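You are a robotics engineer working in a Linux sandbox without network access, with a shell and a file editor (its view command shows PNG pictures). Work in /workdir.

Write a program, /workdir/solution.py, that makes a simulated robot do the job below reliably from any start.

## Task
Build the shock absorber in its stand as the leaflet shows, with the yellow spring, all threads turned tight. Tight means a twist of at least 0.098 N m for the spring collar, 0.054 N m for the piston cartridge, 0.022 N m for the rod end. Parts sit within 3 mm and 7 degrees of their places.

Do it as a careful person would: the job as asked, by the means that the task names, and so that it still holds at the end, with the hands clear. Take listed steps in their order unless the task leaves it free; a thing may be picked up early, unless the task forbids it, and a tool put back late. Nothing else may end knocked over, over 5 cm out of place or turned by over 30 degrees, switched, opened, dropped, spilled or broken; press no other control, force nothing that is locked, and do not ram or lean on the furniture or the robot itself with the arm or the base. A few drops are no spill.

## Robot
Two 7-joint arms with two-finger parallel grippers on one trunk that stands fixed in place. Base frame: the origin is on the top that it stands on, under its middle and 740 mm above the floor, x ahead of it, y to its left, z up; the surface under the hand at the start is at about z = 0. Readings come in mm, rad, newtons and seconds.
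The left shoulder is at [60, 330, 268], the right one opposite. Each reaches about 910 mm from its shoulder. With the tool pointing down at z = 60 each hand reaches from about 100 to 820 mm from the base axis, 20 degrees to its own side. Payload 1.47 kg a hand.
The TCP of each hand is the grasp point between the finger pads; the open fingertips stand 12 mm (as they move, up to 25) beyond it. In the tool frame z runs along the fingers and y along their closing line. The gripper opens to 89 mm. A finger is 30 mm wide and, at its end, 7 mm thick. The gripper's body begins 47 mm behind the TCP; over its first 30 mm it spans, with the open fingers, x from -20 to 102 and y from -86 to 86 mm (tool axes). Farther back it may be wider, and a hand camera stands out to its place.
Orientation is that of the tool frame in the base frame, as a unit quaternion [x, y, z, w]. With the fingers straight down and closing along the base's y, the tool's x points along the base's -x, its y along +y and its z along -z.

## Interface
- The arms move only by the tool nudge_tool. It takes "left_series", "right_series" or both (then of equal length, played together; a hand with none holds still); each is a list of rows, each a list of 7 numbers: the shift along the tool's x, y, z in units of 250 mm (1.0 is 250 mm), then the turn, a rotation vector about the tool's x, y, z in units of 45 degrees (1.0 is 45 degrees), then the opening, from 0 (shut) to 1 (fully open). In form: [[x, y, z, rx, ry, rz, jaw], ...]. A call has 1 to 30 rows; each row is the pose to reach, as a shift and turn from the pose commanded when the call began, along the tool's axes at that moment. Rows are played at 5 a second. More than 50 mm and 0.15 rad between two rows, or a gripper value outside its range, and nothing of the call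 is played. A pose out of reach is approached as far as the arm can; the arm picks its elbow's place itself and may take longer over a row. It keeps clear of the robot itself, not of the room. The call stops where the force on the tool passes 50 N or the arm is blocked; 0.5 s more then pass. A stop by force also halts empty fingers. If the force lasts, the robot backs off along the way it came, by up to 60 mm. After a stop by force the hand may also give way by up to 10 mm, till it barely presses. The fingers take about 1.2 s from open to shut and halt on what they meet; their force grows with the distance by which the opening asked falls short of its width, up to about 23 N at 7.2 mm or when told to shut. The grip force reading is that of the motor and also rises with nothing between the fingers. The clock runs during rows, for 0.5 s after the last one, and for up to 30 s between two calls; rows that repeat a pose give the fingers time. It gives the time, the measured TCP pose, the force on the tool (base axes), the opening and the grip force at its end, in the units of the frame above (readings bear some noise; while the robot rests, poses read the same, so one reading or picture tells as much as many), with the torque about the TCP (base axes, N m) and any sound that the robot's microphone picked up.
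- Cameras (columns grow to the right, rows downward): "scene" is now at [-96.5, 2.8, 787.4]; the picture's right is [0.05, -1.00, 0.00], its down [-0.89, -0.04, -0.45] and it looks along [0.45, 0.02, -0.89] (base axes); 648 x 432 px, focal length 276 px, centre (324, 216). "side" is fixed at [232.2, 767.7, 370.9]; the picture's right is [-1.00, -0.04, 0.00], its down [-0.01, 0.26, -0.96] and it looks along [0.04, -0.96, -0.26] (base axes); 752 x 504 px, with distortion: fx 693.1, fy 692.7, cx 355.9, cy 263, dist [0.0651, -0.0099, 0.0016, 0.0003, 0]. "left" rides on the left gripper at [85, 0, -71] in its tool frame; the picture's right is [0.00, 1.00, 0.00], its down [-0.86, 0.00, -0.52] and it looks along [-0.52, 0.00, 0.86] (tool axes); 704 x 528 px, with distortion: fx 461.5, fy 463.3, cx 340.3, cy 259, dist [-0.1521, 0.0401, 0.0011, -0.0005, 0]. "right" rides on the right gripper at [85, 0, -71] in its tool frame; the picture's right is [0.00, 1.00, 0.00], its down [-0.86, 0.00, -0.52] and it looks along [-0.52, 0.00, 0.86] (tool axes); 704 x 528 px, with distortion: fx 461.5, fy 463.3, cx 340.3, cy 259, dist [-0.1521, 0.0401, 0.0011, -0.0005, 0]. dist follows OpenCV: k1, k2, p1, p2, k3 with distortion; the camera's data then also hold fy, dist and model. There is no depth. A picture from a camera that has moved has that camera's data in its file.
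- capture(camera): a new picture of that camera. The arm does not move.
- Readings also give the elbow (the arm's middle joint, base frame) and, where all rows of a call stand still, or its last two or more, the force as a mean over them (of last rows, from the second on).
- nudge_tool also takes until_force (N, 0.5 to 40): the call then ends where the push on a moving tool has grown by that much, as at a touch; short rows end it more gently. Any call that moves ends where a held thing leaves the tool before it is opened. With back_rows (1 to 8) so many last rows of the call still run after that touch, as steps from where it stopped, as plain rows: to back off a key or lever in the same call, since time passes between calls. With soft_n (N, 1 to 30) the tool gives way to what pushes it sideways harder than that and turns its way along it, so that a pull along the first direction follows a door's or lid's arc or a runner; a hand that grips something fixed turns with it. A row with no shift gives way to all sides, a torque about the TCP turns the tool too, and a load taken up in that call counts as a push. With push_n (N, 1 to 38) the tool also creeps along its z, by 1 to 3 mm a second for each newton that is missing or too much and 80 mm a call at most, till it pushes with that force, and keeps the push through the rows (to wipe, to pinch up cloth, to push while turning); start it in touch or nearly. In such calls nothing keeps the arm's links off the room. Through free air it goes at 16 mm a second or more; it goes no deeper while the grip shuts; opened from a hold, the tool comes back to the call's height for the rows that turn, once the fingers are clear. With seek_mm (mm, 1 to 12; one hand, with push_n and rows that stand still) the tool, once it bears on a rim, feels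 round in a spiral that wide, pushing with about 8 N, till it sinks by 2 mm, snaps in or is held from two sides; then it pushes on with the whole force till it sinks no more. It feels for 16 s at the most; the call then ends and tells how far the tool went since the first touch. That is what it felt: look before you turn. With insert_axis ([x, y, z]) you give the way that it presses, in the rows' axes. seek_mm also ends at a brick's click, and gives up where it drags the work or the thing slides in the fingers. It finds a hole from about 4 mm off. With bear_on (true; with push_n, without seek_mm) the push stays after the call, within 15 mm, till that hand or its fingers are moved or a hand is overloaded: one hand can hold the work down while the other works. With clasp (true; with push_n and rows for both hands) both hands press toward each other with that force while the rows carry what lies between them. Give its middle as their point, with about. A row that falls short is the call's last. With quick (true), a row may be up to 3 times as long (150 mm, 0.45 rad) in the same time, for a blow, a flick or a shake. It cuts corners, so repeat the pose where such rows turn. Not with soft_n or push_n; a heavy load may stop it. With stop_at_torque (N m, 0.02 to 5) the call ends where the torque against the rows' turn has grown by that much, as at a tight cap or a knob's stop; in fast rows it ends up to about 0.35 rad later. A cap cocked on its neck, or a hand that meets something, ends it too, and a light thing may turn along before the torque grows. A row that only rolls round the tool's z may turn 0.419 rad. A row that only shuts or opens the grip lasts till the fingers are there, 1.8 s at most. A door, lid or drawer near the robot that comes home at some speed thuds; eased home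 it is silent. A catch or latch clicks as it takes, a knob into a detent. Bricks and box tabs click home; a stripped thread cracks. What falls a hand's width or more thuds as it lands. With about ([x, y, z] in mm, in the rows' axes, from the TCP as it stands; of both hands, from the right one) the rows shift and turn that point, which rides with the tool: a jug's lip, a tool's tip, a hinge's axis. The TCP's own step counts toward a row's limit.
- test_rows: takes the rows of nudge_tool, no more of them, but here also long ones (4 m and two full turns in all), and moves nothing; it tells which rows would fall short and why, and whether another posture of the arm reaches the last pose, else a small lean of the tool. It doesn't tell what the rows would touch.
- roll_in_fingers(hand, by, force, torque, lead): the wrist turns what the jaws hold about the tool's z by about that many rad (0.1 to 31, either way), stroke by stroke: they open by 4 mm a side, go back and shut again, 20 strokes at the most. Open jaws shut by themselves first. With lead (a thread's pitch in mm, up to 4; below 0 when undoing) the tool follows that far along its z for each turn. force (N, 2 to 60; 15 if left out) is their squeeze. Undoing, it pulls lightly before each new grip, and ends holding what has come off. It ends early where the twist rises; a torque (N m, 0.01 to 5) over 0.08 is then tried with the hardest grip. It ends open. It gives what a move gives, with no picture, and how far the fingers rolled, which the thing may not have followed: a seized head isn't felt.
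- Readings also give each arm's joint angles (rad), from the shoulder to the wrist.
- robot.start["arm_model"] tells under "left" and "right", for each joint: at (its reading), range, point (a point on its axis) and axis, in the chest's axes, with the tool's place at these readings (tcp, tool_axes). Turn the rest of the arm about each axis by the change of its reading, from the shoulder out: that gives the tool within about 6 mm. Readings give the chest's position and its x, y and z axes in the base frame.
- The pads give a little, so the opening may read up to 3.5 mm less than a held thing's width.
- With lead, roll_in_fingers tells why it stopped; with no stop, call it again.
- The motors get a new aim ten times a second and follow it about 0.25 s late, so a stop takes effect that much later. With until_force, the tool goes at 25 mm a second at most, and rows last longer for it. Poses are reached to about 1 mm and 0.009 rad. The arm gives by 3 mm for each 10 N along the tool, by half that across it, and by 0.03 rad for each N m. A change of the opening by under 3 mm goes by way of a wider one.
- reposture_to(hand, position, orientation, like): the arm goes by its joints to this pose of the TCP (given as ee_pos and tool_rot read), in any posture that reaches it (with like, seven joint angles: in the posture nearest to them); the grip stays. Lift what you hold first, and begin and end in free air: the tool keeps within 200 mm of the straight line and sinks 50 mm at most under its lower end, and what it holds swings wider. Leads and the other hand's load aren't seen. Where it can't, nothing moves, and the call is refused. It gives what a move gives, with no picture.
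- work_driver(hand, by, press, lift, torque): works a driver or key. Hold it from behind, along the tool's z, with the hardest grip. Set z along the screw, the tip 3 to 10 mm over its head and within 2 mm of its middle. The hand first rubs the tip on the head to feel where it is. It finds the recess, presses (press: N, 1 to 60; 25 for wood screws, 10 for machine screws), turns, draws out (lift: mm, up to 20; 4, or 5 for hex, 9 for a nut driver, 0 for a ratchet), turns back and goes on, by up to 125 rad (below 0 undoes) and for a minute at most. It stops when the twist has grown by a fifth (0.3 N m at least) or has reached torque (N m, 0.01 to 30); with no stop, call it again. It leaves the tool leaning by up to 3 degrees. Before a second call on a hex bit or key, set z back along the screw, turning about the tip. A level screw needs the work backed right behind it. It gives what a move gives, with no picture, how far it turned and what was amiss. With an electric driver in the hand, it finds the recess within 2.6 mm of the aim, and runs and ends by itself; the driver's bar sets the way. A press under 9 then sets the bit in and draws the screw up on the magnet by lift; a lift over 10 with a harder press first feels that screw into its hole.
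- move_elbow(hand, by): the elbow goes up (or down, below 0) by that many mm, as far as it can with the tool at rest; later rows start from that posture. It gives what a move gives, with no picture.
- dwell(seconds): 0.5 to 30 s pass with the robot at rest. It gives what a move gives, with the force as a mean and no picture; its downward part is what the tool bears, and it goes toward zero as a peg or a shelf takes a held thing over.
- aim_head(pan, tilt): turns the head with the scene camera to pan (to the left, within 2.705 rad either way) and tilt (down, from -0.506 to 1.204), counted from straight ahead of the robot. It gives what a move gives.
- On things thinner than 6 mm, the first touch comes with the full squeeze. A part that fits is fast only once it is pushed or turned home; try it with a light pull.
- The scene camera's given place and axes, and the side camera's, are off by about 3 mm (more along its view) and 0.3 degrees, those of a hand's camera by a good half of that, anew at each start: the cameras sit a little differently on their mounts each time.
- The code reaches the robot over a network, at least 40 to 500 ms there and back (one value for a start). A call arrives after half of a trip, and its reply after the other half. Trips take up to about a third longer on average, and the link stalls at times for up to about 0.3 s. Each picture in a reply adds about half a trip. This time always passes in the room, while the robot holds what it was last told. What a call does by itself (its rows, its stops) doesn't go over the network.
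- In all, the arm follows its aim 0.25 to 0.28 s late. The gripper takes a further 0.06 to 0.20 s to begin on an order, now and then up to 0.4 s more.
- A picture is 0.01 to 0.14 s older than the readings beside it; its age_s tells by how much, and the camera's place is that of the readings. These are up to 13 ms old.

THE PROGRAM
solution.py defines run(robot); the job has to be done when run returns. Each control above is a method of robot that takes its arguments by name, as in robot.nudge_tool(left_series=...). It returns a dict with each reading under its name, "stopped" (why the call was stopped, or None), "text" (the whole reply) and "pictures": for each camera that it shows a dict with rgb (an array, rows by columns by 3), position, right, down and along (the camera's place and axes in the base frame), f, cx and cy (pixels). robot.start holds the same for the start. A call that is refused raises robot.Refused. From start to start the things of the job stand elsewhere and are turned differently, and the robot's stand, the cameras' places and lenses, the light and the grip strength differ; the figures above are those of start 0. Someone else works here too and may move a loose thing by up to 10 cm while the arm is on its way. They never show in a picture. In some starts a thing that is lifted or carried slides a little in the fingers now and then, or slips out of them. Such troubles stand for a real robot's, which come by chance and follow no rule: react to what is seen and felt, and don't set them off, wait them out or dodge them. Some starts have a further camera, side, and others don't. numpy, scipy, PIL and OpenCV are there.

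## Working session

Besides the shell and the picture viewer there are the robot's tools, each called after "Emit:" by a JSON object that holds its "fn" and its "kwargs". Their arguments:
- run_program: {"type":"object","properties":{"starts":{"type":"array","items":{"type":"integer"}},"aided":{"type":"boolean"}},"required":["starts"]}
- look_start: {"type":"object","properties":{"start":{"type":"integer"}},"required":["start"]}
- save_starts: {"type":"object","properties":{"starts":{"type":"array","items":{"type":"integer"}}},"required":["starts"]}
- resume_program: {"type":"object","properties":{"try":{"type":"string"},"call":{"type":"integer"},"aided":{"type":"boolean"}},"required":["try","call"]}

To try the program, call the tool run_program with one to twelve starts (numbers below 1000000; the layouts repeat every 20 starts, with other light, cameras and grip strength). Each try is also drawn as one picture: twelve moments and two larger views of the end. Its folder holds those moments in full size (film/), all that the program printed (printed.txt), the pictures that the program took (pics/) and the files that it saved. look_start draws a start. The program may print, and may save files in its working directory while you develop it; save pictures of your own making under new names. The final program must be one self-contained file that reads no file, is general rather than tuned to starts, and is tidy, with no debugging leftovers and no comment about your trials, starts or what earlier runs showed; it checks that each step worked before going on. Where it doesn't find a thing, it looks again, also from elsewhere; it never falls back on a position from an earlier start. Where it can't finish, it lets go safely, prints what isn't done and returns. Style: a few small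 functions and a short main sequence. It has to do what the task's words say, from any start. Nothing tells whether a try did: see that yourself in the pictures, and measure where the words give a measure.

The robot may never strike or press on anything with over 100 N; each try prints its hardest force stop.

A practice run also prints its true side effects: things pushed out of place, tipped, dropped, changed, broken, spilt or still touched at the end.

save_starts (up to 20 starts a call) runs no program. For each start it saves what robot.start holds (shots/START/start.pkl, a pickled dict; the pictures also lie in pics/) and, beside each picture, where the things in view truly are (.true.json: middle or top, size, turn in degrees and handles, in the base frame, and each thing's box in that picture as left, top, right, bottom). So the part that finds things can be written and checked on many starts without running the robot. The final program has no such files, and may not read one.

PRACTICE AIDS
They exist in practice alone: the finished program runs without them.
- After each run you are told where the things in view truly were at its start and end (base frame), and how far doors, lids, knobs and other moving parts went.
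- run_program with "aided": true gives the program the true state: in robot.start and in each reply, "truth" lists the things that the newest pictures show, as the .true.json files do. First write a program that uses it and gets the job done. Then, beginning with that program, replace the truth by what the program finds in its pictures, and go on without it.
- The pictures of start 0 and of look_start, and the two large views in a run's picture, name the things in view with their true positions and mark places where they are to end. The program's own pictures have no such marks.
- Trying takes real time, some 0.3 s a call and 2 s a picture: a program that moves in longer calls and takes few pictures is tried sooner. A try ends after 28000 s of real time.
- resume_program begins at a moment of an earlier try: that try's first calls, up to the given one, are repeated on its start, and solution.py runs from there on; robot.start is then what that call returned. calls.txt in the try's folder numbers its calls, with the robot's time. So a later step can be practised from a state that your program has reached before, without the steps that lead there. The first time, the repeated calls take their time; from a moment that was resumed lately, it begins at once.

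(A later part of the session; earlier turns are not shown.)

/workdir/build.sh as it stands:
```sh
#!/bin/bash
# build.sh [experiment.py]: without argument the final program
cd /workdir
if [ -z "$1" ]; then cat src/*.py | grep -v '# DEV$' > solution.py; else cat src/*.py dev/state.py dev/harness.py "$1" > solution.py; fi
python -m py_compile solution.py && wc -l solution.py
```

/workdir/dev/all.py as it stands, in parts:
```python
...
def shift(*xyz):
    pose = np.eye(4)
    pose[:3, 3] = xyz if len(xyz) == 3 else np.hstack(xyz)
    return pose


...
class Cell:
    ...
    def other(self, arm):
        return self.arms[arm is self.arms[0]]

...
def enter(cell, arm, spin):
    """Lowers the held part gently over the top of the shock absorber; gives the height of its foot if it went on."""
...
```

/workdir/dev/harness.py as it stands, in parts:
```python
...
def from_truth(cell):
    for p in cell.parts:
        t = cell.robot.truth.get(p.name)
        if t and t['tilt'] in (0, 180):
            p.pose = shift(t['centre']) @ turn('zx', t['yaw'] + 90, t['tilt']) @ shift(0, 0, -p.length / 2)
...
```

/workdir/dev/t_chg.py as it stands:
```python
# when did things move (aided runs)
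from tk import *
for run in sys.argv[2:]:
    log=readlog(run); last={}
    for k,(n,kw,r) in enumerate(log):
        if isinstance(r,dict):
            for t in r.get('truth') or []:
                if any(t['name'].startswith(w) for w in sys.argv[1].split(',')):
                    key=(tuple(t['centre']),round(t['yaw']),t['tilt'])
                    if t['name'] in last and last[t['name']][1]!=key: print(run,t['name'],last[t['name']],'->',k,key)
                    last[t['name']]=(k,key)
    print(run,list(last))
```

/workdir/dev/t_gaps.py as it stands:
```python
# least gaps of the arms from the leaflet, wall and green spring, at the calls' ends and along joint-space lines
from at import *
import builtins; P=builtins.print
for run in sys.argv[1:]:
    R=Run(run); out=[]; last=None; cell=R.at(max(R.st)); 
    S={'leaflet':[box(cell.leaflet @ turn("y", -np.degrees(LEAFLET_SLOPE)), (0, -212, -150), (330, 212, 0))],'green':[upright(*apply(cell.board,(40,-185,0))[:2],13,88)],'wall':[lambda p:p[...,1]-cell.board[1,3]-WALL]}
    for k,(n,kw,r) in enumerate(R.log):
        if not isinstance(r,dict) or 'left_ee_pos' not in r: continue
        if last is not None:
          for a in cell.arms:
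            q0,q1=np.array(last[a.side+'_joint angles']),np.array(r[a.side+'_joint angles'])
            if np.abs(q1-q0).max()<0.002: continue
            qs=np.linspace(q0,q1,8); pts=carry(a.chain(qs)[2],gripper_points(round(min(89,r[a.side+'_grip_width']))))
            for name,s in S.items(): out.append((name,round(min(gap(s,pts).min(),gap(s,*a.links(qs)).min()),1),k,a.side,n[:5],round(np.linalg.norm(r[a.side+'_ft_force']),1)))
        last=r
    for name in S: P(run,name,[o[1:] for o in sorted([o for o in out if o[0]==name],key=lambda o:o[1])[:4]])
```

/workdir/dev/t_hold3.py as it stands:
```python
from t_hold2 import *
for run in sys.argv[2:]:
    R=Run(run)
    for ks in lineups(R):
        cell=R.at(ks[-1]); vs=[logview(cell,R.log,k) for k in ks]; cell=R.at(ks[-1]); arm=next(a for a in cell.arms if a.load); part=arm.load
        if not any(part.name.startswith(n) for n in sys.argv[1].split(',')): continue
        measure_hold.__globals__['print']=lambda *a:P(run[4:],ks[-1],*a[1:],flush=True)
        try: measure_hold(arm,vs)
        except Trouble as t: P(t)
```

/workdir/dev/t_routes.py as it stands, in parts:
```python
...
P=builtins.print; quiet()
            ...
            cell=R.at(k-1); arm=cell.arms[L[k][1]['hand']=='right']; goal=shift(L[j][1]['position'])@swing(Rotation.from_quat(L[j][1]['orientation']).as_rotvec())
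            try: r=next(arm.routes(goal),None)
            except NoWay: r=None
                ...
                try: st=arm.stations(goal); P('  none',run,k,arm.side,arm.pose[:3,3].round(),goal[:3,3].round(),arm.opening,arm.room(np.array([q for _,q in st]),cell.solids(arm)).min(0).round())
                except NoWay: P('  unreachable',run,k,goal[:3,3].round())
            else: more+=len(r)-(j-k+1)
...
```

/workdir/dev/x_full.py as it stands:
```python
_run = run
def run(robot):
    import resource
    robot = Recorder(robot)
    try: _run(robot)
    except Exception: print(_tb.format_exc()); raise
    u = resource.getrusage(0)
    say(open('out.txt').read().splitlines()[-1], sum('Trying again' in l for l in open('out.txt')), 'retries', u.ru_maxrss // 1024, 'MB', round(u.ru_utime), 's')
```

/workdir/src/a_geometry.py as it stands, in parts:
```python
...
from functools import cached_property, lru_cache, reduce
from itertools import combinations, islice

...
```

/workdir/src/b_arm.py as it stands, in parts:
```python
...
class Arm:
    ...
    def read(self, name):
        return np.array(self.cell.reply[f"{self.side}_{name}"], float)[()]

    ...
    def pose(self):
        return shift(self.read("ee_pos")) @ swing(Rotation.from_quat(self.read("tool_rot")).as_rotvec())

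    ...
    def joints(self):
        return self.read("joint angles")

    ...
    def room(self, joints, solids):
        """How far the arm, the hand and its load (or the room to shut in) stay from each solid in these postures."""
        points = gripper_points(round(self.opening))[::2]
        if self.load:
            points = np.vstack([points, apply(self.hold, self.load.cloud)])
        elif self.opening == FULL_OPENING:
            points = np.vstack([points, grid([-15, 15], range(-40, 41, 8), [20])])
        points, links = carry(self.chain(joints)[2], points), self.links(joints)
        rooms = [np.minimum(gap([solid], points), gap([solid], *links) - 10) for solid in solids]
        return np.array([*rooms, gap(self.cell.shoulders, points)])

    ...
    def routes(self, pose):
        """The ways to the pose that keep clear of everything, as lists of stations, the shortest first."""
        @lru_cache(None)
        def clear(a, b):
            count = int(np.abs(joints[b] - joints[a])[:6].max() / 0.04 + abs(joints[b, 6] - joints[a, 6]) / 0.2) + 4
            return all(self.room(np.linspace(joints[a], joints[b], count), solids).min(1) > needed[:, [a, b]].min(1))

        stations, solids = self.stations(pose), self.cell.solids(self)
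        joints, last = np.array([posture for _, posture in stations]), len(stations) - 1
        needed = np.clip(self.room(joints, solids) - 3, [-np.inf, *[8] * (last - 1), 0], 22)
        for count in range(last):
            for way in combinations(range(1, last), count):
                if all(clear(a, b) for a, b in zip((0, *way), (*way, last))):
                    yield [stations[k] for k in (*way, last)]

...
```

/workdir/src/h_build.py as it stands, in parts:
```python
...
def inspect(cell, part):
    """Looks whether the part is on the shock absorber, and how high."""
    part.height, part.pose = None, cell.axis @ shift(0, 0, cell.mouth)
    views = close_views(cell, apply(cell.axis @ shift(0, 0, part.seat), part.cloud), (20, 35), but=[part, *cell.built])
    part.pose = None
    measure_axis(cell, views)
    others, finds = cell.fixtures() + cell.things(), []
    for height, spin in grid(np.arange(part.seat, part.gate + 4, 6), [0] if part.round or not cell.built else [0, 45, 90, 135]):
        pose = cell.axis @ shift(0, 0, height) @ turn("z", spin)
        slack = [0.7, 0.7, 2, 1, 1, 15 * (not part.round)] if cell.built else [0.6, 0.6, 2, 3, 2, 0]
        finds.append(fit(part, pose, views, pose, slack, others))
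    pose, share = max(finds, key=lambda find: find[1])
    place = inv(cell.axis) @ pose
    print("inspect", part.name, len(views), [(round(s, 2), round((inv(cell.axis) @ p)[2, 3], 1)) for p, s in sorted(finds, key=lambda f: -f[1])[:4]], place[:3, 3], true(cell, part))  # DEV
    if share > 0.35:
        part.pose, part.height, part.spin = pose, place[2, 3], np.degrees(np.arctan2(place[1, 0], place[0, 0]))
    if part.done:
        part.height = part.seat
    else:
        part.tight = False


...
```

```bash
cd /workdir && python - <<'EOF'
def sub(p,*pairs):
    s=open(p).read()
    for a,b in pairs:
        assert s.count(a)==1,(p,a,s.count(a))
        s=s.replace(a,b)
    open(p,'w').write(s)
sub('src/b_arm.py',("range(-40, 41, 8), [20])","range(-40, 41, 8), [13])"))
sub('src/h_build.py',("    part.height, part.pose = None, cell.axis @ shift(0, 0, cell.mouth)\n","    part.height, part.pose = None, cell.axis @ shift(0, 0, part.height or part.gate)\n"))
s=open('dev/t_routes.py').read()
s=s.replace("            try: r=next","            for p in cell.parts:\n                if p.pose is not None and p.height is None and p is not arm.load and p is not cell.other(arm).load and p.pose[2,3]>88 and np.linalg.norm((p.pose-cell.stand)[:2,3])<15: p.pose=cell.axis@shift(0,0,p.seat)\n            try: r=next").replace("P('  unreachable',run,k,goal[:3,3].round())","bad-=1")
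open('dev/t_routes.py','w').write(s)
EOF
cat > dev/sub.py <<'EOF'
def sub(p,*pairs):
    p='/workdir/'+p; s=open(p).read()
    for a,b in pairs:
        assert s.count(a)==1,(p,a,s.count(a))
        s=s.replace(a,b)
    open(p,'w').write(s)
EOF
cd dev; (OMP_NUM_THREADS=1 python t_routes.py 023_start10 023_start14 023_start9 023_start3 > /tmp/a1.txt 2>&1 & OMP_NUM_THREADS=1 python t_routes.py 023_start0 023_start4 023_start1 023_start16 > /tmp/a2.txt 2>&1; wait); cat /tmp/a1.txt /tmp/a2.txt | cut -c1-200
```

```text
  none 023_start10 387 left [340. 380. 400.] [289.  25. 208.] 89.0 [178. 182. 178. 175. 175.   1.  38.   5.]
  none 023_start10 390 left [289.  24. 208.] [340. 380. 400.] 89.0 [  4.  38.   1. 175. 175. 164. 169. 161.]
023_start10 168 goes 2 without route -10 more stations 16 s
023_start14 130 goes 0 without route 19 more stations 14 s
  none 023_start9 264 right [ 340. -380.  400.] [ 289. -198.  156.] 89.0 [174. 171. 166. 175. 175.  -2.  34.  14.]
  none 023_start9 268 right [ 289. -197.  157.] [ 340. -380.  400.] 89.0 [ 14.  34.  -2. 175. 166. 171. 176. 166.]
  none 023_start9 427 left [ 277. -182.  257.] [340. 380. 400.] 89.0 [ 30.  17. 175. 175. 170. 175. 167.]
  none 023_start9 635 right [ 340. -380.  400.] [ 307. -196.  206.] 89.0 [135. 173. 158. 135. 175.  -4.  32.  15.]
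  none 023_start9 638 right [ 307. -196.  207.] [ 340. -380.  400.] 89.0 [ 15.  31.  -4. 175. 161. 167. 171. 162.]
  none 023_start9 678 right [ 340. -380.  400.] [ 307. -197.  206.] 89.0 [146. 171. 157. 145. 175.  -5.  32.  10.]
  none 023_start9 681 right [ 307. -197.  206.] [ 340. -380.  400.] 89.0 [ 10.  32.  -5. 175. 161. 167. 171. 163.]
  none 023_start9 723 right [ 340. -380.  400.] [ 307. -197.  206.] 89.0 [145. 172. 158. 145. 175.  -5.  32.  10.]
  none 023_start9 726 right [ 307. -196.  206.] [ 340. -380.  400.] 89.0 [ 10.  32.  -5. 175. 161. 167. 171. 163.]
023_start9 210 goes 9 without route 22 more stations 21 s
  none 023_start3 152 right [255. 293.  91.] [247. 234.  90.] 89.0 [ 23. 175. 175.  57.  42.  55.]
023_start3 120 goes 1 without route 7 more stations 10 s
  none 023_start0 236 left [340. 380. 400.] [323. -27. 157.] 89.0 [179. 181. 178. 175. 175.  -8.  34.  14.]
  none 023_start0 239 left [323. -27. 157.] [340. 380. 400.] 89.0 [ 14.  34.  -7. 175. 175. 166. 170. 162.]
023_start0 168 goes 2 without route 26 more stations 17 s
  none 023_start4 470 right [ 339. -380.  400.] [ 290. -191.  213.] 89.0 [173. 169. 165. 175. 175.   1.  38.   0.]
  none 023_start4 474 right [ 291. -191.  214.] [ 340. -380.  400.] 89.0 [  1.  38.   1. 175. 151. 174. 182. 151.]
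023_start4 141 goes 2 without route 8 more stations 15 s
  none 023_start1 310 right [ 340. -380.  400.] [ 289. -194.  208.] 89.0 [152. 176. 165. 153. 175.  -1.  36.   4.]
  none 023_start1 313 right [ 289. -194.  208.] [ 340. -380.  400.] 89.0 [  3.  36.  -1. 175. 175. 165. 170. 161.]
  none 023_start1 472 left [341. 380. 400.] [ 214. -202.   90.] 89.0 [176. 176. 171. 175. 175.  25.  32.  42.]
  none 023_start1 476 left [ 214. -202.   90.] [340. 380. 400.] 89.0 [ 42.  32.  25. 175. 175. 173. 177. 170.]
023_start1 141 goes 4 without route -4 more stations 13 s
  none 023_start16 328 left [340. 380. 400.] [ 298. -111.  208.] 89.0 [179. 182. 178. 175. 175.   7.  13.  12.]
  none 023_start16 332 left [ 298. -111.  209.] [340. 380. 400.] 89.0 [ 12.  14.   8. 175. 175. 166. 171. 162.]
023_start16 129 goes 2 without route -32 more stations 14 s
```

```bash
cd /workdir/dev && python - <<'EOF'
from sub import sub
sub('src/b_arm.py',
('''        def clear(a, b):
''','''        def least_room(a, b):
'''),
('''            return all(self.room(np.linspace(joints[a], joints[b], count), solids).min(1) > needed[:, [a, b]].min(1))
''','''            return self.room(np.linspace(joints[a], joints[b], count), solids).min(1)
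'''),
('''        needed = np.clip(self.room(joints, solids) - 3, [-np.inf, *[8] * (last - 1), 0], 22)
        for count in range(last):
            for way in combinations(range(1, last), count):
                if all(clear(a, b) for a, b in zip((0, *way), (*way, last))):
''','''        rooms = self.room(joints, solids) - 3
        for margin, count in product((22, 10), range(last)):
            needed = np.clip(rooms, [-np.inf, *[8] * (last - 1), 0], margin)
            for way in combinations(range(1, last), count):
                if all((least_room(a, b) > needed[:, [a, b]].min(1)).all() for a, b in zip((0, *way), (*way, last))):
'''),
('''the shortest first."""''','''the widest and shortest first."""'''))
sub('src/a_geometry.py',("combinations, islice","combinations, islice, product"))
EOF
(OMP_NUM_THREADS=1 python t_routes.py 023_start9 023_start3 > /tmp/a1.txt 2>&1 & OMP_NUM_THREADS=1 python t_routes.py 023_start1 023_start16 > /tmp/a2.txt 2>&1; wait); cat /tmp/a1.txt /tmp/a2.txt | cut -c1-200; (OMP_NUM_THREADS=1 python t_plan2.py 3 8 11 12 14 > /tmp/a1.txt 2>&1 & OMP_NUM_THREADS=1 python t_plan2.py 15 16 17 19 10 > /tmp/a2.txt 2>&1; wait); cat /tmp/a1.txt /tmp/a2.txt | cut -c1-250
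```

```text
  none 023_start9 264 right [ 340. -380.  400.] [ 289. -198.  156.] 89.0 [174. 171. 166. 175. 175.  -2.  34.  14.]
  none 023_start9 268 right [ 289. -197.  157.] [ 340. -380.  400.] 89.0 [ 14.  34.  -2. 175. 166. 171. 176. 166.]
  none 023_start9 635 right [ 340. -380.  400.] [ 307. -196.  206.] 89.0 [135. 173. 158. 135. 175.  -4.  32.  15.]
  none 023_start9 638 right [ 307. -196.  207.] [ 340. -380.  400.] 89.0 [ 15.  31.  -4. 175. 161. 167. 171. 162.]
  none 023_start9 678 right [ 340. -380.  400.] [ 307. -197.  206.] 89.0 [146. 171. 157. 145. 175.  -5.  32.  10.]
  none 023_start9 681 right [ 307. -197.  206.] [ 340. -380.  400.] 89.0 [ 10.  32.  -5. 175. 161. 167. 171. 163.]
  none 023_start9 723 right [ 340. -380.  400.] [ 307. -197.  206.] 89.0 [145. 172. 158. 145. 175.  -5.  32.  10.]
  none 023_start9 726 right [ 307. -196.  206.] [ 340. -380.  400.] 89.0 [ 10.  32.  -5. 175. 161. 167. 171. 163.]
023_start9 210 goes 8 without route 22 more stations 20 s
023_start3 120 goes 0 without route 7 more stations 8 s
  none 023_start1 310 right [ 340. -380.  400.] [ 289. -194.  208.] 89.0 [152. 176. 165. 153. 175.  -1.  36.   4.]
  none 023_start1 313 right [ 289. -194.  208.] [ 340. -380.  400.] 89.0 [  3.  36.  -1. 175. 175. 165. 170. 161.]
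023_start1 141 goes 2 without route -3 more stations 13 s
023_start16 129 goes 0 without route -33 more stations 12 s
 3 l p180 l0 x-0 z14 HO >w18 z80 l90,90|l p15 l26 x0 z22     |l p0 l0 x-0 z14      |r p60 l32 x11 z22    |r p0 l0 x0 z14       |r p15 l15 x0 z22     |l p60 l38 x11 z24    
 8 l p180 l0 x-0 z14 HO >w18 z80 l90,90|l p15 l24 x0 z22     |r p0 l0 x0 z14       |l p0 l0 x11 z21      |r p60 l31 x-0 z21    |r p0 l0 x-0 z18      |l p0 l0 x0 z14       
11 l p180 l0 x0 z14 HO >w18 z80 l90,90|r p15 l15 x11 z22    |l p15 l15 x-6 z14    |l p0 l0 x-0 z21      |r p60 l31 x0 z22     |r p0 l0 x0 z18       |l p0 l0 x0 z18       
Traceback (most recent call last):
  File "/workdir/dev/t_plan2.py", line 5, in <module>
    cell,vs,th=prepared(n)
               ~~~~~~~~^^^
  File "/workdir/dev/prep.py", line 9, in prepared
    S,_=fit(StandTop([]),cell.stand,vs[5:10:4],cell.stand,[6,6,0,0,0,1.5]); cell.stand=S; cell.board=S@inv(STAND_PLACE)
        ~~~^^^^^^^^^^^^^^^^^^^^^^^^^^^^^^^^^^^^^^^^^^^^^^^^^^^^^^^^^^^^^^^
  File "/workdir/dev/all.py", line 609, in fit
    edges, gains = joined(edge_profiles(shape, pose, view, frame, others, reach) for view in views)
    ^^^^^^^^^^^^
ValueError: not enough values to unpack (expected 2, got 0)
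15 l p180 l0 x0 z14 HO >w18 z80 l90,90|l p0 l0 x0 z22       |r p0 l0 x0 z14       |r p0 l0 x-0 z21      |r p0 l0 x0 z14       |r p15 l22 x0 z22     |l p0 l0 x0 z14       
16 l p180 l0 x0 z14 HO >w18 z80 l90,90|r p0 l28 x-6 z21     |r p0 l0 x0 z14       |r p15 l15 x11 z22    |r p15 l15 x0 z14     |r p0 l0 x-0 z21      |l p0 l12 x0 z18      
17 r p180 l0 x0 z14 HO >w18 z80 l90,90|r p0 l0 x0 z22       |l p0 l0 x0 z14       |l p30 l30 x11 z22    |r p15 l15 x0 z14     |l p15 l19 x0 z21     |l p0 l0 x0 z18       
19 l p180 l0 x0 z14 HO >w18 z80 l90,90|r p0 l0 x0 z22       |r p0 l0 x0 z14       |l p0 l35 x11 z21     |r p15 l15 x0 z14     |l p0 l0 x0 z21       |r p0 l0 x0 z18       
10 l p180 l0 x0 z14 HO >w18 z80 l90,90|r p0 l0 x0 z22       |r p0 l0 x-0 z14      |r p0 l0 x0 z21       |l p90 l6 x52 z18 HO >w26 z79 l47,47|r p30 l9 x0 z22      |l p105 l7 x-6 z22 HO NOHO
```

```bash
cd /workdir
./build.sh dev/x_full.py
```

```text
1633 solution.py
```

Emit:
{"fn": "run_program", "kwargs": {"starts": [3,14,16,28,32,35,37,31,39,26], "aided": true}}

```text
start 3: the program ran to its end; ended at 1511 s after 635 calls; force stops 0; side effects: none; picture: runs/025_start3/film.png
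truly, at the start (base frame, mm): shock body middle [174.0, 126.0, 47.0], turned -90.0 degrees; bump stop middle [332.0, -49.0, 7.0], turned 93.0 degrees; yellow spring middle [70.0, -67.0, 39.0], turned 137.0 degrees; spring cup middle [135.0, -175.0, 15.0], turned -115.0 degrees; spring collar middle [290.0, 259.0, 12.0], turned 117.0 degrees; piston cartridge middle [127.0, 115.0, 43.0], turned 59.0 degrees; rod end middle [223.0, 272.0, 5.0], turned 172.0 degrees; shock leaflet middle [464.0, -87.0, 133.0], turned -88.0 degrees; shock board middle [219.0, 16.0, 12.0], turned -90.0 degrees; shock stand middle [189.0, 16.0, 21.0], turned -90.0 degrees; green spring middle [259.0, -169.0, 48.0], turned -90.0 degrees; blue t-shirt middle [472.0, 784.0, 30.0], its own corners (two of the hem, then the upper outer ends) [[550.0, 698.0, 25.0], [564.0, 743.0, 30.0], [521.0, 907.0, 21.0], [549.0, 770.0, 73.0]], the middle of its top edge [428.0, 840.0, 13.0], 20% lying open; folded blue t-shirt middle [214.0, 765.0, 31.0], turned -89.0 degrees; folded blue t-shirt middle [222.0, 769.0, 10.0], turned -91.0 degrees
truly, at the end (base frame, mm): shock body middle [189.0, 15.0, 51.0], turned -91.0 degrees; bump stop middle [189.0, 15.0, 106.0], turned 83.0 degrees; yellow spring middle [190.0, 15.0, 86.0], turned -97.0 degrees; spring cup middle [189.0, 15.0, 127.0], turned 2.0 degrees; spring collar middle [189.0, 16.0, 43.0], turned 176.0 degrees; piston cartridge middle [189.0, 15.0, 107.0], turned -64.0 degrees; rod end middle [189.0, 15.0, 145.0], turned -89.0 degrees; green spring middle [259.0, -169.0, 48.0], turned -90.0 degrees
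The shock absorber is built. 0 retries 361 MB 232 s

start 14: the program ran to its end; ended at 1605 s after 711 calls; force stops 0; side effects: none; picture: runs/025_start14/film.png
truly, at the start (base frame, mm): shock body middle [274.0, 76.0, 47.0], turned -90.0 degrees; bump stop middle [390.0, 51.0, 14.0], turned -116.0 degrees; yellow spring middle [433.0, -5.0, 39.0], turned 166.0 degrees; spring cup middle [102.0, -17.0, 6.0], turned -89.0 degrees; spring collar middle [385.0, -19.0, 13.0], turned 78.0 degrees; piston cartridge middle [447.0, 102.0, 34.0], turned 51.0 degrees; rod end middle [200.0, -60.0, 5.0], turned -74.0 degrees; green spring middle [359.0, -219.0, 48.0], turned -90.0 degrees; shock leaflet middle [601.0, -104.0, 133.0], turned -84.0 degrees; shock stand middle [289.0, -34.0, 21.0], turned -90.0 degrees; shock board middle [319.0, -34.0, 12.0], turned -90.0 degrees
truly, at the end (base frame, mm): shock body middle [289.0, -34.0, 51.0], turned -90.0 degrees; bump stop middle [288.0, -34.0, 106.0], turned 93.0 degrees; yellow spring middle [289.0, -34.0, 86.0], turned 111.0 degrees; spring cup middle [289.0, -34.0, 127.0], turned 168.0 degrees; spring collar middle [289.0, -34.0, 43.0], turned 111.0 degrees; piston cartridge middle [289.0, -34.0, 107.0], turned -104.0 degrees; rod end middle [289.0, -34.0, 145.0], turned -85.0 degrees; green spring middle [359.0, -219.0, 48.0], turned -90.0 degrees
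The shock absorber is built. 1 retries 375 MB 156 s

start 16: the program ran to its end; ended at 1247 s after 525 calls; force stops 0; side effects: none; picture: runs/025_start16/film.png
truly, at the start (base frame, mm): shock body middle [224.0, 26.0, 47.0], turned -90.0 degrees; bump stop middle [122.0, -1.0, 5.0], turned -74.0 degrees; yellow spring middle [85.0, -148.0, 39.0], turned 77.0 degrees; spring cup middle [284.0, -189.0, 15.0], turned 94.0 degrees; spring collar middle [376.0, -125.0, 10.0], turned 56.0 degrees; piston cartridge middle [170.0, -92.0, 43.0], turned 176.0 degrees; rod end middle [373.0, 160.0, 13.0], turned 88.0 degrees; green spring middle [309.0, -269.0, 48.0], turned -90.0 degrees; shock leaflet middle [549.0, -84.0, 133.0], turned -82.0 degrees; shock stand middle [239.0, -84.0, 21.0], turned -90.0 degrees; shock board middle [269.0, -84.0, 12.0], turned -90.0 degrees
truly, at the end (base frame, mm): shock body middle [239.0, -85.0, 51.0], turned 88.0 degrees; bump stop middle [239.0, -85.0, 106.0], turned 104.0 degrees; yellow spring middle [240.0, -84.0, 86.0], turned -143.0 degrees; spring cup middle [239.0, -85.0, 127.0], turned -51.0 degrees; spring collar middle [239.0, -84.0, 43.0], turned 66.0 degrees; piston cartridge middle [239.0, -85.0, 107.0], turned -145.0 degrees; rod end middle [239.0, -85.0, 145.0], turned -89.0 degrees; green spring middle [309.0, -269.0, 48.0], turned -90.0 degrees
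The shock absorber is built. 0 retries 368 MB 173 s

start 28: the program ran to its end; ended at 1279 s after 578 calls; force stops 0; side effects: none; picture: runs/025_start28/film.png
truly, at the start (base frame, mm): shock body middle [274.0, 176.0, 47.0], turned -90.0 degrees; bump stop middle [434.0, 85.0, 5.0], turned 158.0 degrees; yellow spring middle [169.0, -28.0, 13.0], turned -97.0 degrees; spring cup middle [289.0, -154.0, 15.0], turned -164.0 degrees; spring collar middle [216.0, 86.0, 12.0], turned 31.0 degrees; piston cartridge middle [313.0, -95.0, 43.0], turned -125.0 degrees; rod end middle [339.0, 161.0, 22.0], turned -129.0 degrees; shock leaflet middle [561.0, 144.0, 133.0], turned -92.0 degrees; green spring middle [359.0, -119.0, 48.0], turned -90.0 degrees; shock stand middle [289.0, 66.0, 21.0], turned -90.0 degrees; shock board middle [319.0, 66.0, 12.0], turned -90.0 degrees
truly, at the end (base frame, mm): shock body middle [289.0, 66.0, 51.0], turned 88.0 degrees; bump stop middle [289.0, 66.0, 106.0], turned 151.0 degrees; yellow spring middle [288.0, 65.0, 86.0], turned 176.0 degrees; spring cup middle [288.0, 65.0, 127.0], turned 40.0 degrees; spring collar middle [289.0, 66.0, 43.0], turned -165.0 degrees; piston cartridge middle [289.0, 66.0, 107.0], turned -115.0 degrees; rod end middle [289.0, 66.0, 145.0], turned 91.0 degrees; green spring middle [359.0, -119.0, 48.0], turned -90.0 degrees; shock leaflet middle [561.0, 144.0, 133.0], turned -92.0 degrees
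The shock absorber is built. 0 retries 365 MB 155 s

start 32: the program ran to its end; ended at 1557 s after 612 calls; force stops 0; side effects: none; picture: runs/025_start32/film.png
truly, at the start (base frame, mm): shock body middle [174.0, 26.0, 47.0], turned -90.0 degrees; bump stop middle [125.0, 97.0, 14.0], turned 7.0 degrees; yellow spring middle [363.0, -120.0, 36.0], turned -81.0 degrees; spring cup middle [123.0, 26.0, 15.0], turned 54.0 degrees; spring collar middle [125.0, -38.0, 13.0], turned -167.0 degrees; piston cartridge middle [192.0, -301.0, 43.0], turned 66.0 degrees; rod end middle [176.0, -160.0, 22.0], turned -171.0 degrees; shock leaflet middle [467.0, -168.0, 133.0], turned -92.0 degrees; green spring middle [259.0, -269.0, 48.0], turned -90.0 degrees; shock board middle [219.0, -84.0, 12.0], turned -90.0 degrees; shock stand middle [189.0, -84.0, 21.0], turned -90.0 degrees
truly, at the end (base frame, mm): shock body middle [189.0, -83.0, 51.0], turned -91.0 degrees; bump stop middle [189.0, -83.0, 106.0], turned -112.0 degrees; yellow spring middle [189.0, -83.0, 86.0], turned 98.0 degrees; spring cup middle [190.0, -83.0, 127.0], turned -120.0 degrees; spring collar middle [189.0, -83.0, 43.0], turned 42.0 degrees; piston cartridge middle [189.0, -83.0, 107.0], turned -87.0 degrees; rod end middle [189.0, -83.0, 145.0], turned 94.0 degrees; green spring middle [259.0, -269.0, 48.0], turned -90.0 degrees; shock leaflet middle [481.0, -166.0, 133.0], turned -94.0 degrees
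The shock absorber is built. 3 retries 372 MB 225 s

start 35: the program ran to its end; ended at 1334 s after 583 calls; force stops 0; side effects: none; picture: runs/025_start35/film.png
truly, at the start (base frame, mm): shock body middle [274.0, 26.0, 47.0], turned -90.0 degrees; bump stop middle [304.0, -170.0, 14.0], turned -158.0 degrees; yellow spring middle [369.0, -137.0, 48.0], turned -107.0 degrees; spring cup middle [427.0, -190.0, 10.0], turned 127.0 degrees; spring collar middle [417.0, 179.0, 4.0], turned -147.0 degrees; piston cartridge middle [291.0, -228.0, 43.0], turned -46.0 degrees; rod end middle [414.0, 53.0, 22.0], turned 158.0 degrees; green spring middle [359.0, -269.0, 48.0], turned -90.0 degrees; shock stand middle [289.0, -84.0, 21.0], turned -90.0 degrees; shock board middle [319.0, -84.0, 12.0], turned -90.0 degrees; shock leaflet middle [610.0, -57.0, 133.0], turned -102.0 degrees
truly, at the end (base frame, mm): shock body middle [289.0, -83.0, 51.0], turned -91.0 degrees; bump stop middle [289.0, -82.0, 106.0], turned 41.0 degrees; yellow spring middle [289.0, -82.0, 86.0], turned -145.0 degrees; spring cup middle [289.0, -82.0, 127.0], turned 153.0 degrees; spring collar middle [289.0, -83.0, 43.0], turned 127.0 degrees; piston cartridge middle [289.0, -82.0, 107.0], turned 126.0 degrees; rod end middle [289.0, -82.0, 145.0], turned -88.0 degrees; green spring middle [359.0, -269.0, 48.0], turned -90.0 degrees
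The shock absorber is built. 1 retries 366 MB 146 s

start 37: the program ran to its end; ended at 1899 s after 766 calls; force stops 0; side effects: none; picture: runs/025_start37/film.png
truly, at the start (base frame, mm): shock body middle [174.0, 176.0, 47.0], turned -90.0 degrees; bump stop middle [97.0, 226.0, 5.0], turned 66.0 degrees; yellow spring middle [23.0, -127.0, 39.0], turned -15.0 degrees; spring cup middle [328.0, 56.0, 10.0], turned -171.0 degrees; spring collar middle [271.0, -8.0, 13.0], turned -155.0 degrees; piston cartridge middle [315.0, 224.0, 43.0], turned 21.0 degrees; rod end middle [342.0, 153.0, 13.0], turned -69.0 degrees; shock leaflet middle [474.0, 113.0, 133.0], turned -91.0 degrees; green spring middle [259.0, -119.0, 48.0], turned -90.0 degrees; shock board middle [219.0, 66.0, 12.0], turned -90.0 degrees; shock stand middle [189.0, 66.0, 21.0], turned -90.0 degrees
truly, at the end (base frame, mm): shock body middle [189.0, 65.0, 51.0], turned -92.0 degrees; bump stop middle [189.0, 65.0, 106.0], turned -89.0 degrees; yellow spring middle [190.0, 66.0, 86.0], turned 121.0 degrees; spring cup middle [189.0, 65.0, 127.0], turned -172.0 degrees; spring collar middle [189.0, 65.0, 43.0], turned 127.0 degrees; piston cartridge middle [189.0, 65.0, 107.0], turned -68.0 degrees; rod end middle [189.0, 65.0, 145.0], turned 91.0 degrees; shock leaflet middle [475.0, 113.0, 133.0], turned -91.0 degrees; green spring middle [259.0, -119.0, 48.0], turned -90.0 degrees
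The shock absorber is built. 3 retries 401 MB 261 s

start 31: the program ran to its end; ended at 1749 s after 645 calls; force stops 0; side effects: none; picture: runs/025_start31/film.png
truly, at the start (base frame, mm): shock body middle [224.0, 26.0, 47.0], turned -90.0 degrees; bump stop middle [181.0, 73.0, 14.0], turned -13.0 degrees; yellow spring middle [114.0, -107.0, 13.0], turned -95.0 degrees; spring cup middle [364.0, -151.0, 15.0], turned -86.0 degrees; spring collar middle [68.0, -73.0, 4.0], turned -52.0 degrees; piston cartridge middle [124.0, -264.0, 34.0], turned -41.0 degrees; rod end middle [370.0, 164.0, 13.0], turned 58.0 degrees; shock leaflet middle [532.0, -96.0, 133.0], turned -95.0 degrees; green spring middle [309.0, -269.0, 48.0], turned -90.0 degrees; shock board middle [269.0, -84.0, 12.0], turned -90.0 degrees; shock stand middle [239.0, -84.0, 21.0], turned -90.0 degrees
truly, at the end (base frame, mm): shock body middle [239.0, -83.0, 51.0], turned -92.0 degrees; bump stop middle [239.0, -83.0, 106.0], turned -172.0 degrees; yellow spring middle [240.0, -82.0, 86.0], turned 104.0 degrees; spring cup middle [240.0, -82.0, 127.0], turned 179.0 degrees; spring collar middle [239.0, -83.0, 43.0], turned 179.0 degrees; piston cartridge middle [239.0, -83.0, 107.0], turned 85.0 degrees; rod end middle [239.0, -83.0, 145.0], turned -89.0 degrees; green spring middle [309.0, -269.0, 48.0], turned -90.0 degrees
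The shock absorber is built. 1 retries 370 MB 217 s

start 39: the program ran to its end; ended at 1353 s after 610 calls; force stops 0; side effects: none; picture: runs/025_start39/film.png
truly, at the start (base frame, mm): shock body middle [274.0, 26.0, 47.0], turned -90.0 degrees; bump stop middle [191.0, 138.0, 5.0], turned 32.0 degrees; yellow spring middle [149.0, -160.0, 39.0], turned 15.0 degrees; spring cup middle [173.0, -258.0, 6.0], turned 33.0 degrees; spring collar middle [136.0, -45.0, 4.0], turned 136.0 degrees; piston cartridge middle [400.0, -260.0, 43.0], turned -155.0 degrees; rod end middle [439.0, -254.0, 13.0], turned -142.0 degrees; green spring middle [359.0, -269.0, 48.0], turned -90.0 degrees; shock leaflet middle [581.0, -123.0, 133.0], turned -96.0 degrees; shock board middle [319.0, -84.0, 12.0], turned -90.0 degrees; shock stand middle [289.0, -84.0, 21.0], turned -90.0 degrees
truly, at the end (base frame, mm): shock body middle [289.0, -85.0, 51.0], turned -92.0 degrees; bump stop middle [289.0, -86.0, 106.0], turned 142.0 degrees; yellow spring middle [290.0, -86.0, 86.0], turned -163.0 degrees; spring cup middle [289.0, -87.0, 127.0], turned -147.0 degrees; spring collar middle [289.0, -85.0, 43.0], turned -53.0 degrees; piston cartridge middle [289.0, -87.0, 107.0], turned -1.0 degrees; rod end middle [289.0, -88.0, 145.0], turned 91.0 degrees; green spring middle [359.0, -269.0, 48.0], turned -90.0 degrees
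The shock absorber is built. 1 retries 367 MB 183 s

start 26: the program ran to its end; ended at 1373 s after 609 calls; force stops 0; side effects: none; picture: runs/025_start26/film.png
truly, at the start (base frame, mm): shock body middle [274.0, 76.0, 47.0], turned -90.0 degrees; bump stop middle [408.0, 55.0, 14.0], turned -172.0 degrees; yellow spring middle [440.0, -33.0, 39.0], turned 176.0 degrees; spring cup middle [101.0, -96.0, 6.0], turned 165.0 degrees; spring collar middle [399.0, 153.0, 13.0], turned -121.0 degrees; piston cartridge middle [271.0, 38.0, 43.0], turned -21.0 degrees; rod end middle [237.0, 94.0, 22.0], turned -50.0 degrees; green spring middle [359.0, -219.0, 48.0], turned -90.0 degrees; shock leaflet middle [602.0, -84.0, 133.0], turned -85.0 degrees; shock stand middle [289.0, -34.0, 21.0], turned -90.0 degrees; shock board middle [319.0, -34.0, 12.0], turned -90.0 degrees
truly, at the end (base frame, mm): shock body middle [289.0, -34.0, 51.0], turned 89.0 degrees; bump stop middle [289.0, -35.0, 106.0], turned 61.0 degrees; yellow spring middle [289.0, -34.0, 86.0], turned 82.0 degrees; spring cup middle [289.0, -34.0, 127.0], turned -76.0 degrees; spring collar middle [289.0, -34.0, 43.0], turned 119.0 degrees; piston cartridge middle [289.0, -35.0, 107.0], turned -131.0 degrees; rod end middle [289.0, -35.0, 145.0], turned -87.0 degrees; green spring middle [359.0, -219.0, 48.0], turned -90.0 degrees
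The shock absorber is built. 1 retries 375 MB 139 s
```

```bash
cd /workdir
for s in 3 14 16 28 32 35 37 31 39 26; do echo "--- $s"; grep -n -B1 "Trying again\|REFUSED" runs/025_start$s/out.txt | grep -v '^--' | cut -c1-170; done; echo; sed -n '/===== straighten/,$p' runs/025_start39/out.txt | cut -c1-200
```

```text
--- 3
--- 14
110-last look 0.62 0.66 [-0.11  0.21  0.  ]
111:Trying again: the fingers did not close on the spring cup.
--- 16
--- 28
12-[81] closed left t 137.8 [274.3, 176.3, 78.5] F [0.4, -1.1, 0.0] T [-0.01, 0.0, 0.0] w 23.6 27.9 
13:REFUSED reposture_to it found no way there; nothing moved
--- 32
90-last look 0.42 0.83 [ 0.61  0.27 -0.  ]
91:Trying again: the hand met something on its way to the yellow spring.
95-last look 0.42 0.85 [0.22 0.19 0.  ]
96:Trying again: the hand met something on its way to the yellow spring.
100-last look 0.44 0.85 [ 0.87 -0.68  0.  ]
101:Trying again: the hand met something on its way to the yellow spring.
--- 35
93-[333] closed right t 744.2 [369.5, -137.4, 88.8] F [0.3, 0.2, 0.5] T [-0.02, 0.03, -0.02] w 25.9 27.9 
94:Trying again: the left arm found no way to its place.
--- 37
90-close yellow spring 1.56 [22.7, -126.6, 77.4] 180 TRUE [23, -127, 39] tilt 0 yaw -15
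91:Trying again: the right arm found no way to its place.
92-===== yellow spring 331 873.0
93:REFUSED reposture_to it found no way there; nothing moved
94:REFUSED reposture_to it found no way there; nothing moved
95:REFUSED reposture_to it found no way there; nothing moved
98-last look 0.53 0.59 [-1.75 -2.66  0.  ]
99:Trying again: the yellow spring is no longer where it was.
100-===== yellow spring 359 962.2
101:REFUSED reposture_to it found no way there; nothing moved
102:REFUSED reposture_to it found no way there; nothing moved
103:REFUSED reposture_to it found no way there; nothing moved
104:REFUSED reposture_to it found no way there; nothing moved
105:REFUSED reposture_to it found no way there; nothing moved
109-[389] closed right t 1053.9 [25.4, -122.2, 82.9] F [-0.5, 0.0, 0.0] T [0.02, 0.02, -0.01] w 25.5 28.2 
110:Trying again: the yellow spring slipped out of the fingers.
--- 31
61-last look 0.54 0.98 [-0.32  0.38 -0.  ]
62:Trying again: the hand met something on its way to the piston cartridge.
112-===== yellow spring 370 1004.9
113:REFUSED reposture_to it found no way there; nothing moved
114:REFUSED reposture_to it found no way there; nothing moved
115:REFUSED reposture_to it found no way there; nothing moved
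116:REFUSED reposture_to it found no way there; nothing moved
117:REFUSED reposture_to it found no way there; nothing moved
--- 39
106-close spring cup 1.44 [173.4, -257.6, 0.1] 0 TRUE [173, -258, 6] tilt 0 yaw 33
107:REFUSED reposture_to it found no way there; nothing moved
108:REFUSED reposture_to it found no way there; nothing moved
109:REFUSED reposture_to it found no way there; nothing moved
110:REFUSED reposture_to it found no way there; nothing moved
111:Trying again: the left arm found no way to its place.
116-[407] closed left t 878.4 [173.1, -257.5, 25.9] F [0.1, -0.9, 0.1] T [0.0, 0.03, 0.0] w 27.4 25.9 
117:REFUSED reposture_to it found no way there; nothing moved
--- 26
28-last look 0.01 0.0 [-0.06 -0.1   0.  ]
29:Trying again: the spring collar is no longer where it was.

===== straighten 505 1187.8 -2.0370756910119128 0.0
approach rod end right pitch 0 lean 3 in tool [ 0.  0. 32.] 14.5 0.0
[513] upright right t 1205.1 [289.3, -84.1, 164.1] F [-0.4, 1.2, 0.3] T [0.07, 0.0, -0.01] w 15.3 25.4 
axis [0.44, 0.45, 0.22] [-0.18  0.03 19.98] [  0.47   7.92 139.31]
inspect rod end 3 [(0.52, 132.6), (0.49, 132.7), (0.29, 132.7), (0.25, 132.8)] [ -0.14  -0.16 132.64] TRUE [289, -76, 145] tilt 4 yaw 91
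===== straighten 525 1220.4 0.9791934063825632 -0.6
approach rod end right pitch 0 lean 4 in tool [ 0.  0. 32.] 14.5 0.0
[538] upright right t 1241.8 [289.9, -84.2, 165.3] F [-0.7, -0.2, 10.4] T [-0.09, 0.06, -0.02] w 14.5 25.7 
axis [0.43, 0.45, 0.46] [-0.17  0.09 19.97] [  0.07  -3.5  139.52]
inspect rod end 3 [(0.53, 132.5), (0.52, 132.6), (0.28, 132.5), (0.26, 132.3)] [ -0.21  -0.13 132.53] TRUE [289, -88, 145] tilt 2 yaw 91
===== straighten 550 1257.8 1.1052239789168863 0.0
approach rod end right pitch 0 lean 2 in tool [ 0.  0. 32.] 14.5 0.0
[557] upright right t 1272.6 [289.0, -83.8, 164.3] F [0.8, -0.4, -0.2] T [0.01, 0.02, 0.0] w 14.7 26.0 
axis [0.41, 0.4, 0.25] [ 0.06  0.16 19.79] [  0.39   7.09 139.19]
inspect rod end 3 [(0.56, 132.5), (0.56, 132.5), (0.3, 132.4), (0.28, 132.4)] [ -0.13  -0.16 132.53] TRUE [289, -77, 145] tilt 3 yaw 91
===== straighten 569 1287.9 1.3597766605295674 -0.6
approach rod end right pitch 0 lean 3 in tool [ 0. -0. 32.] 14.5 0.0
[576] upright right t 1301.3 [288.9, -84.7, 164.2] F [0.5, 0.2, -0.1] T [-0.01, 0.01, -0.01] w 14.9 25.6 
axis [0.46, 0.46, 0.46] [-0.05 -0.06 19.82] [ -0.02  -2.36 139.4 ]
inspect rod end 3 [(0.6, 132.4), (0.33, 132.1), (0.3, 132.2), (0.27, 132.1)] [ -0.29  -0.25 132.44] TRUE [289, -87, 145] tilt 1 yaw 91
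===== straighten 588 1317.0 -0.6337977455709864 0.0
approach rod end right pitch 0 lean 1 in tool [ 0. -0. 32.] 14.5 0.0
[595] upright right t 1330.0 [289.2, -84.3, 164.2] F [0.7, 0.2, 0.9] T [-0.04, 0.01, 0.01] w 15.0 25.3 
axis [0.46, 0.46, 0.47] [-0.15  0.03 19.74] [ -0.07  -3.65 139.28]
inspect rod end 3 [(0.65, 132.5), (0.34, 132.4), (0.33, 132.3), (0.29, 136.9)] [ -0.24  -0.15 132.52] TRUE [289, -88, 145] tilt 2 yaw 91
The shock absorber is built.
```

```bash
cd /workdir && for s in 3 14 16 28 32 35 37 31 39 26; do echo "--- $s"; sed -n '/===== straighten/,$p' runs/025_start$s/out.txt | grep '^inspect\|=====' | sed 's/\[(.*)\]//' | cut -c1-120 | paste - - ; done; cd dev; OMP_NUM_THREADS=1 python t_gaps.py 025_start32 025_start37
```

```text
--- 3
===== straighten 588 1433.8 -2.4623751563914396 0.0	inspect rod end 3  [ -0.42  -0.02 132.23] TRUE [189, 24, 145] tilt 4 yaw -89
===== straighten 611 1471.6 1.3422067724085407 -0.6	inspect rod end 3  [ -0.31  -0.17 132.42] TRUE [189, 15, 145] tilt 0 yaw -89
--- 14
===== straighten 602 1420.3 0.8221869137050952 0.0	inspect rod end 3  [ -0.3   -0.2  132.26] TRUE [290, -26, 145] tilt 4 yaw -86
===== straighten 621 1452.2 4.363566396969396 -0.6	inspect rod end 3  [ -0.15   0.14 132.18] TRUE [289, -38, 145] tilt 2 yaw -86
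===== straighten 640 1486.8 4.865966179558124 0.0	inspect rod end 3  [ -0.17  -0.16 132.22] TRUE [289, -30, 145] tilt 2 yaw -85
===== straighten 665 1526.7 4.815584348681676 -0.6	inspect rod end 3  [ -0.21  -0.05 132.36] TRUE [289, -40, 145] tilt 3 yaw -85
===== straighten 686 1561.9 5.332071770426915 0.0	inspect rod end 3  [ -0.15  -0.04 132.32] TRUE [289, -34, 145] tilt 0 yaw -85
--- 16
===== straighten 478 1171.9 -2.996910113718794 0.0	inspect rod end 3  [ -0.34   0.11 132.36] TRUE [239, -77, 145] tilt 3 yaw -89
===== straighten 501 1207.2 1.8959176797842558 -0.6	inspect rod end 3  [ -0.42   0.03 132.33] TRUE [239, -85, 145] tilt 0 yaw -89
--- 28
===== straighten 531 1207.3 -1.7901206832352625 0.0	inspect rod end 3  [  0.06   0.46 131.98] TRUE [289, 71, 145] tilt 2 yaw 91
===== straighten 551 1237.1 1.9327192404435127 -0.6	inspect rod end 3  [  0.16   0.25 132.28] TRUE [289, 66, 145] tilt 0 yaw 91
--- 32
===== straighten 549 1446.5 0.27723202035262706 0.0	inspect rod end 3  [ -0.18   0.12 132.59] TRUE [189, -91, 145] tilt 3 yaw 94
===== straighten 571 1483.7 5.272850686457886 0.6	inspect rod end 3  [ -0.36   0.02 132.58] TRUE [189, -90, 145] tilt 3 yaw 94
===== straighten 590 1516.2 4.102607895017177 1.2	inspect rod end 3  [ -0.42  -0.   132.3 ] TRUE [189, -83, 145] tilt 0 yaw 94
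--- 35
===== straighten 539 1260.4 -1.3301637378780566 0.0	inspect rod end 3  [  0.49   0.01 132.44] TRUE [289, -89, 145] tilt 2 yaw -88
===== straighten 559 1293.6 2.152855351075372 0.6	inspect rod end 3  [  0.5   -0.18 132.42] TRUE [289, -82, 145] tilt 1 yaw -88
--- 37
===== straighten 691 1757.1 -0.8101095501294306 0.0	inspect rod end 3  [ -0.08  -0.14 132.36] TRUE [189, 73, 145] tilt 3 yaw 91
===== straighten 713 1798.7 1.2943118866186851 -0.6	inspect rod end 3  [ -0.16  -0.14 132.63] TRUE [189, 73, 145] tilt 3 yaw 91
===== straighten 740 1847.4 1.0438096899384088 -1.2	inspect rod end 3  [ -0.08  -0.18 132.49] TRUE [189, 65, 145] tilt 0 yaw 91
--- 31
===== straighten 578 1616.8 -2.635229282811449 0.0	inspect rod end 3  [ -0.4   -0.34 132.47] TRUE [239, -91, 145] tilt 3 yaw -89
===== straighten 600 1660.7 0.39505830750760795 0.6	inspect rod end 3  [ -0.48  -0.42 132.52] TRUE [239, -90, 145] tilt 3 yaw -89
===== straighten 621 1701.6 -0.9026944126239013 1.2	inspect rod end 3  [ -0.35  -0.25 132.49] TRUE [239, -83, 145] tilt 0 yaw -89
--- 39
===== straighten 505 1187.8 -2.0370756910119128 0.0	inspect rod end 3  [ -0.14  -0.16 132.64] TRUE [289, -76, 145] tilt 4 yaw 91
===== straighten 525 1220.4 0.9791934063825632 -0.6	inspect rod end 3  [ -0.21  -0.13 132.53] TRUE [289, -88, 145] tilt 2 yaw 91
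===== straighten 550 1257.8 1.1052239789168863 0.0	inspect rod end 3  [ -0.13  -0.16 132.53] TRUE [289, -77, 145] tilt 3 yaw 91
===== straighten 569 1287.9 1.3597766605295674 -0.6	inspect rod end 3  [ -0.29  -0.25 132.44] TRUE [289, -87, 145] tilt 1 yaw 91
===== straighten 588 1317.0 -0.6337977455709864 0.0	inspect rod end 3  [ -0.24  -0.15 132.52] TRUE [289, -88, 145] tilt 2 yaw 91
--- 26
===== straighten 563 1294.6 -1.5443000399032087 0.0	inspect rod end 3  [ -0.04  -0.42 132.4 ] TRUE [289, -27, 145] tilt 3 yaw -87
===== straighten 584 1330.3 3.9680636209081275 -0.6	inspect rod end 3  [ -0.11  -0.52 132.45] TRUE [289, -35, 145] tilt 0 yaw -87
025_start32 leaflet [(3.5, 396, 'right', 'nudge', 0.6), (3.5, 398, 'right', 'nudge', 0.3), (4.3, 374, 'right', 'nudge', 0.9), (4.5, 378, 'right', 'nudge', 0.9)]
025_start32 green [(4.9, 215, 'left', 'nudge', 0.9), (4.9, 217, 'left', 'nudge', 1.2), (16.0, 195, 'right', 'repos', 0.2), (16.0, 196, 'right', 'nudge', 0.8)]
025_start32 wall [(85.9, 54, 'right', 'repos', 0.1), (99.0, 203, 'right', 'repos', 1.3), (99.0, 204, 'right', 'nudge', 1.4), (99.0, 206, 'right', 'repos', 0.3)]
025_start37 leaflet [(-14.5, 1, 'right', 'repos', 0.2), (-13.8, 2, 'right', 'repos', 0.4), (5.8, 646, 'left', 'nudge', 0.8), (5.8, 648, 'left', 'nudge', 0.5)]
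025_start37 green [(12.1, 159, 'right', 'nudge', 0.8), (12.2, 156, 'right', 'nudge', 1.2), (21.9, 152, 'right', 'nudge', 1.0), (21.9, 154, 'right', 'nudge', 1.2)]
025_start37 wall [(1.3, 391, 'right', 'nudge', 0.7), (1.3, 392, 'right', 'repos', 0.3), (17.2, 358, 'right', 'nudge', 0.8), (17.2, 359, 'right', 'repos', 0.6)]
```

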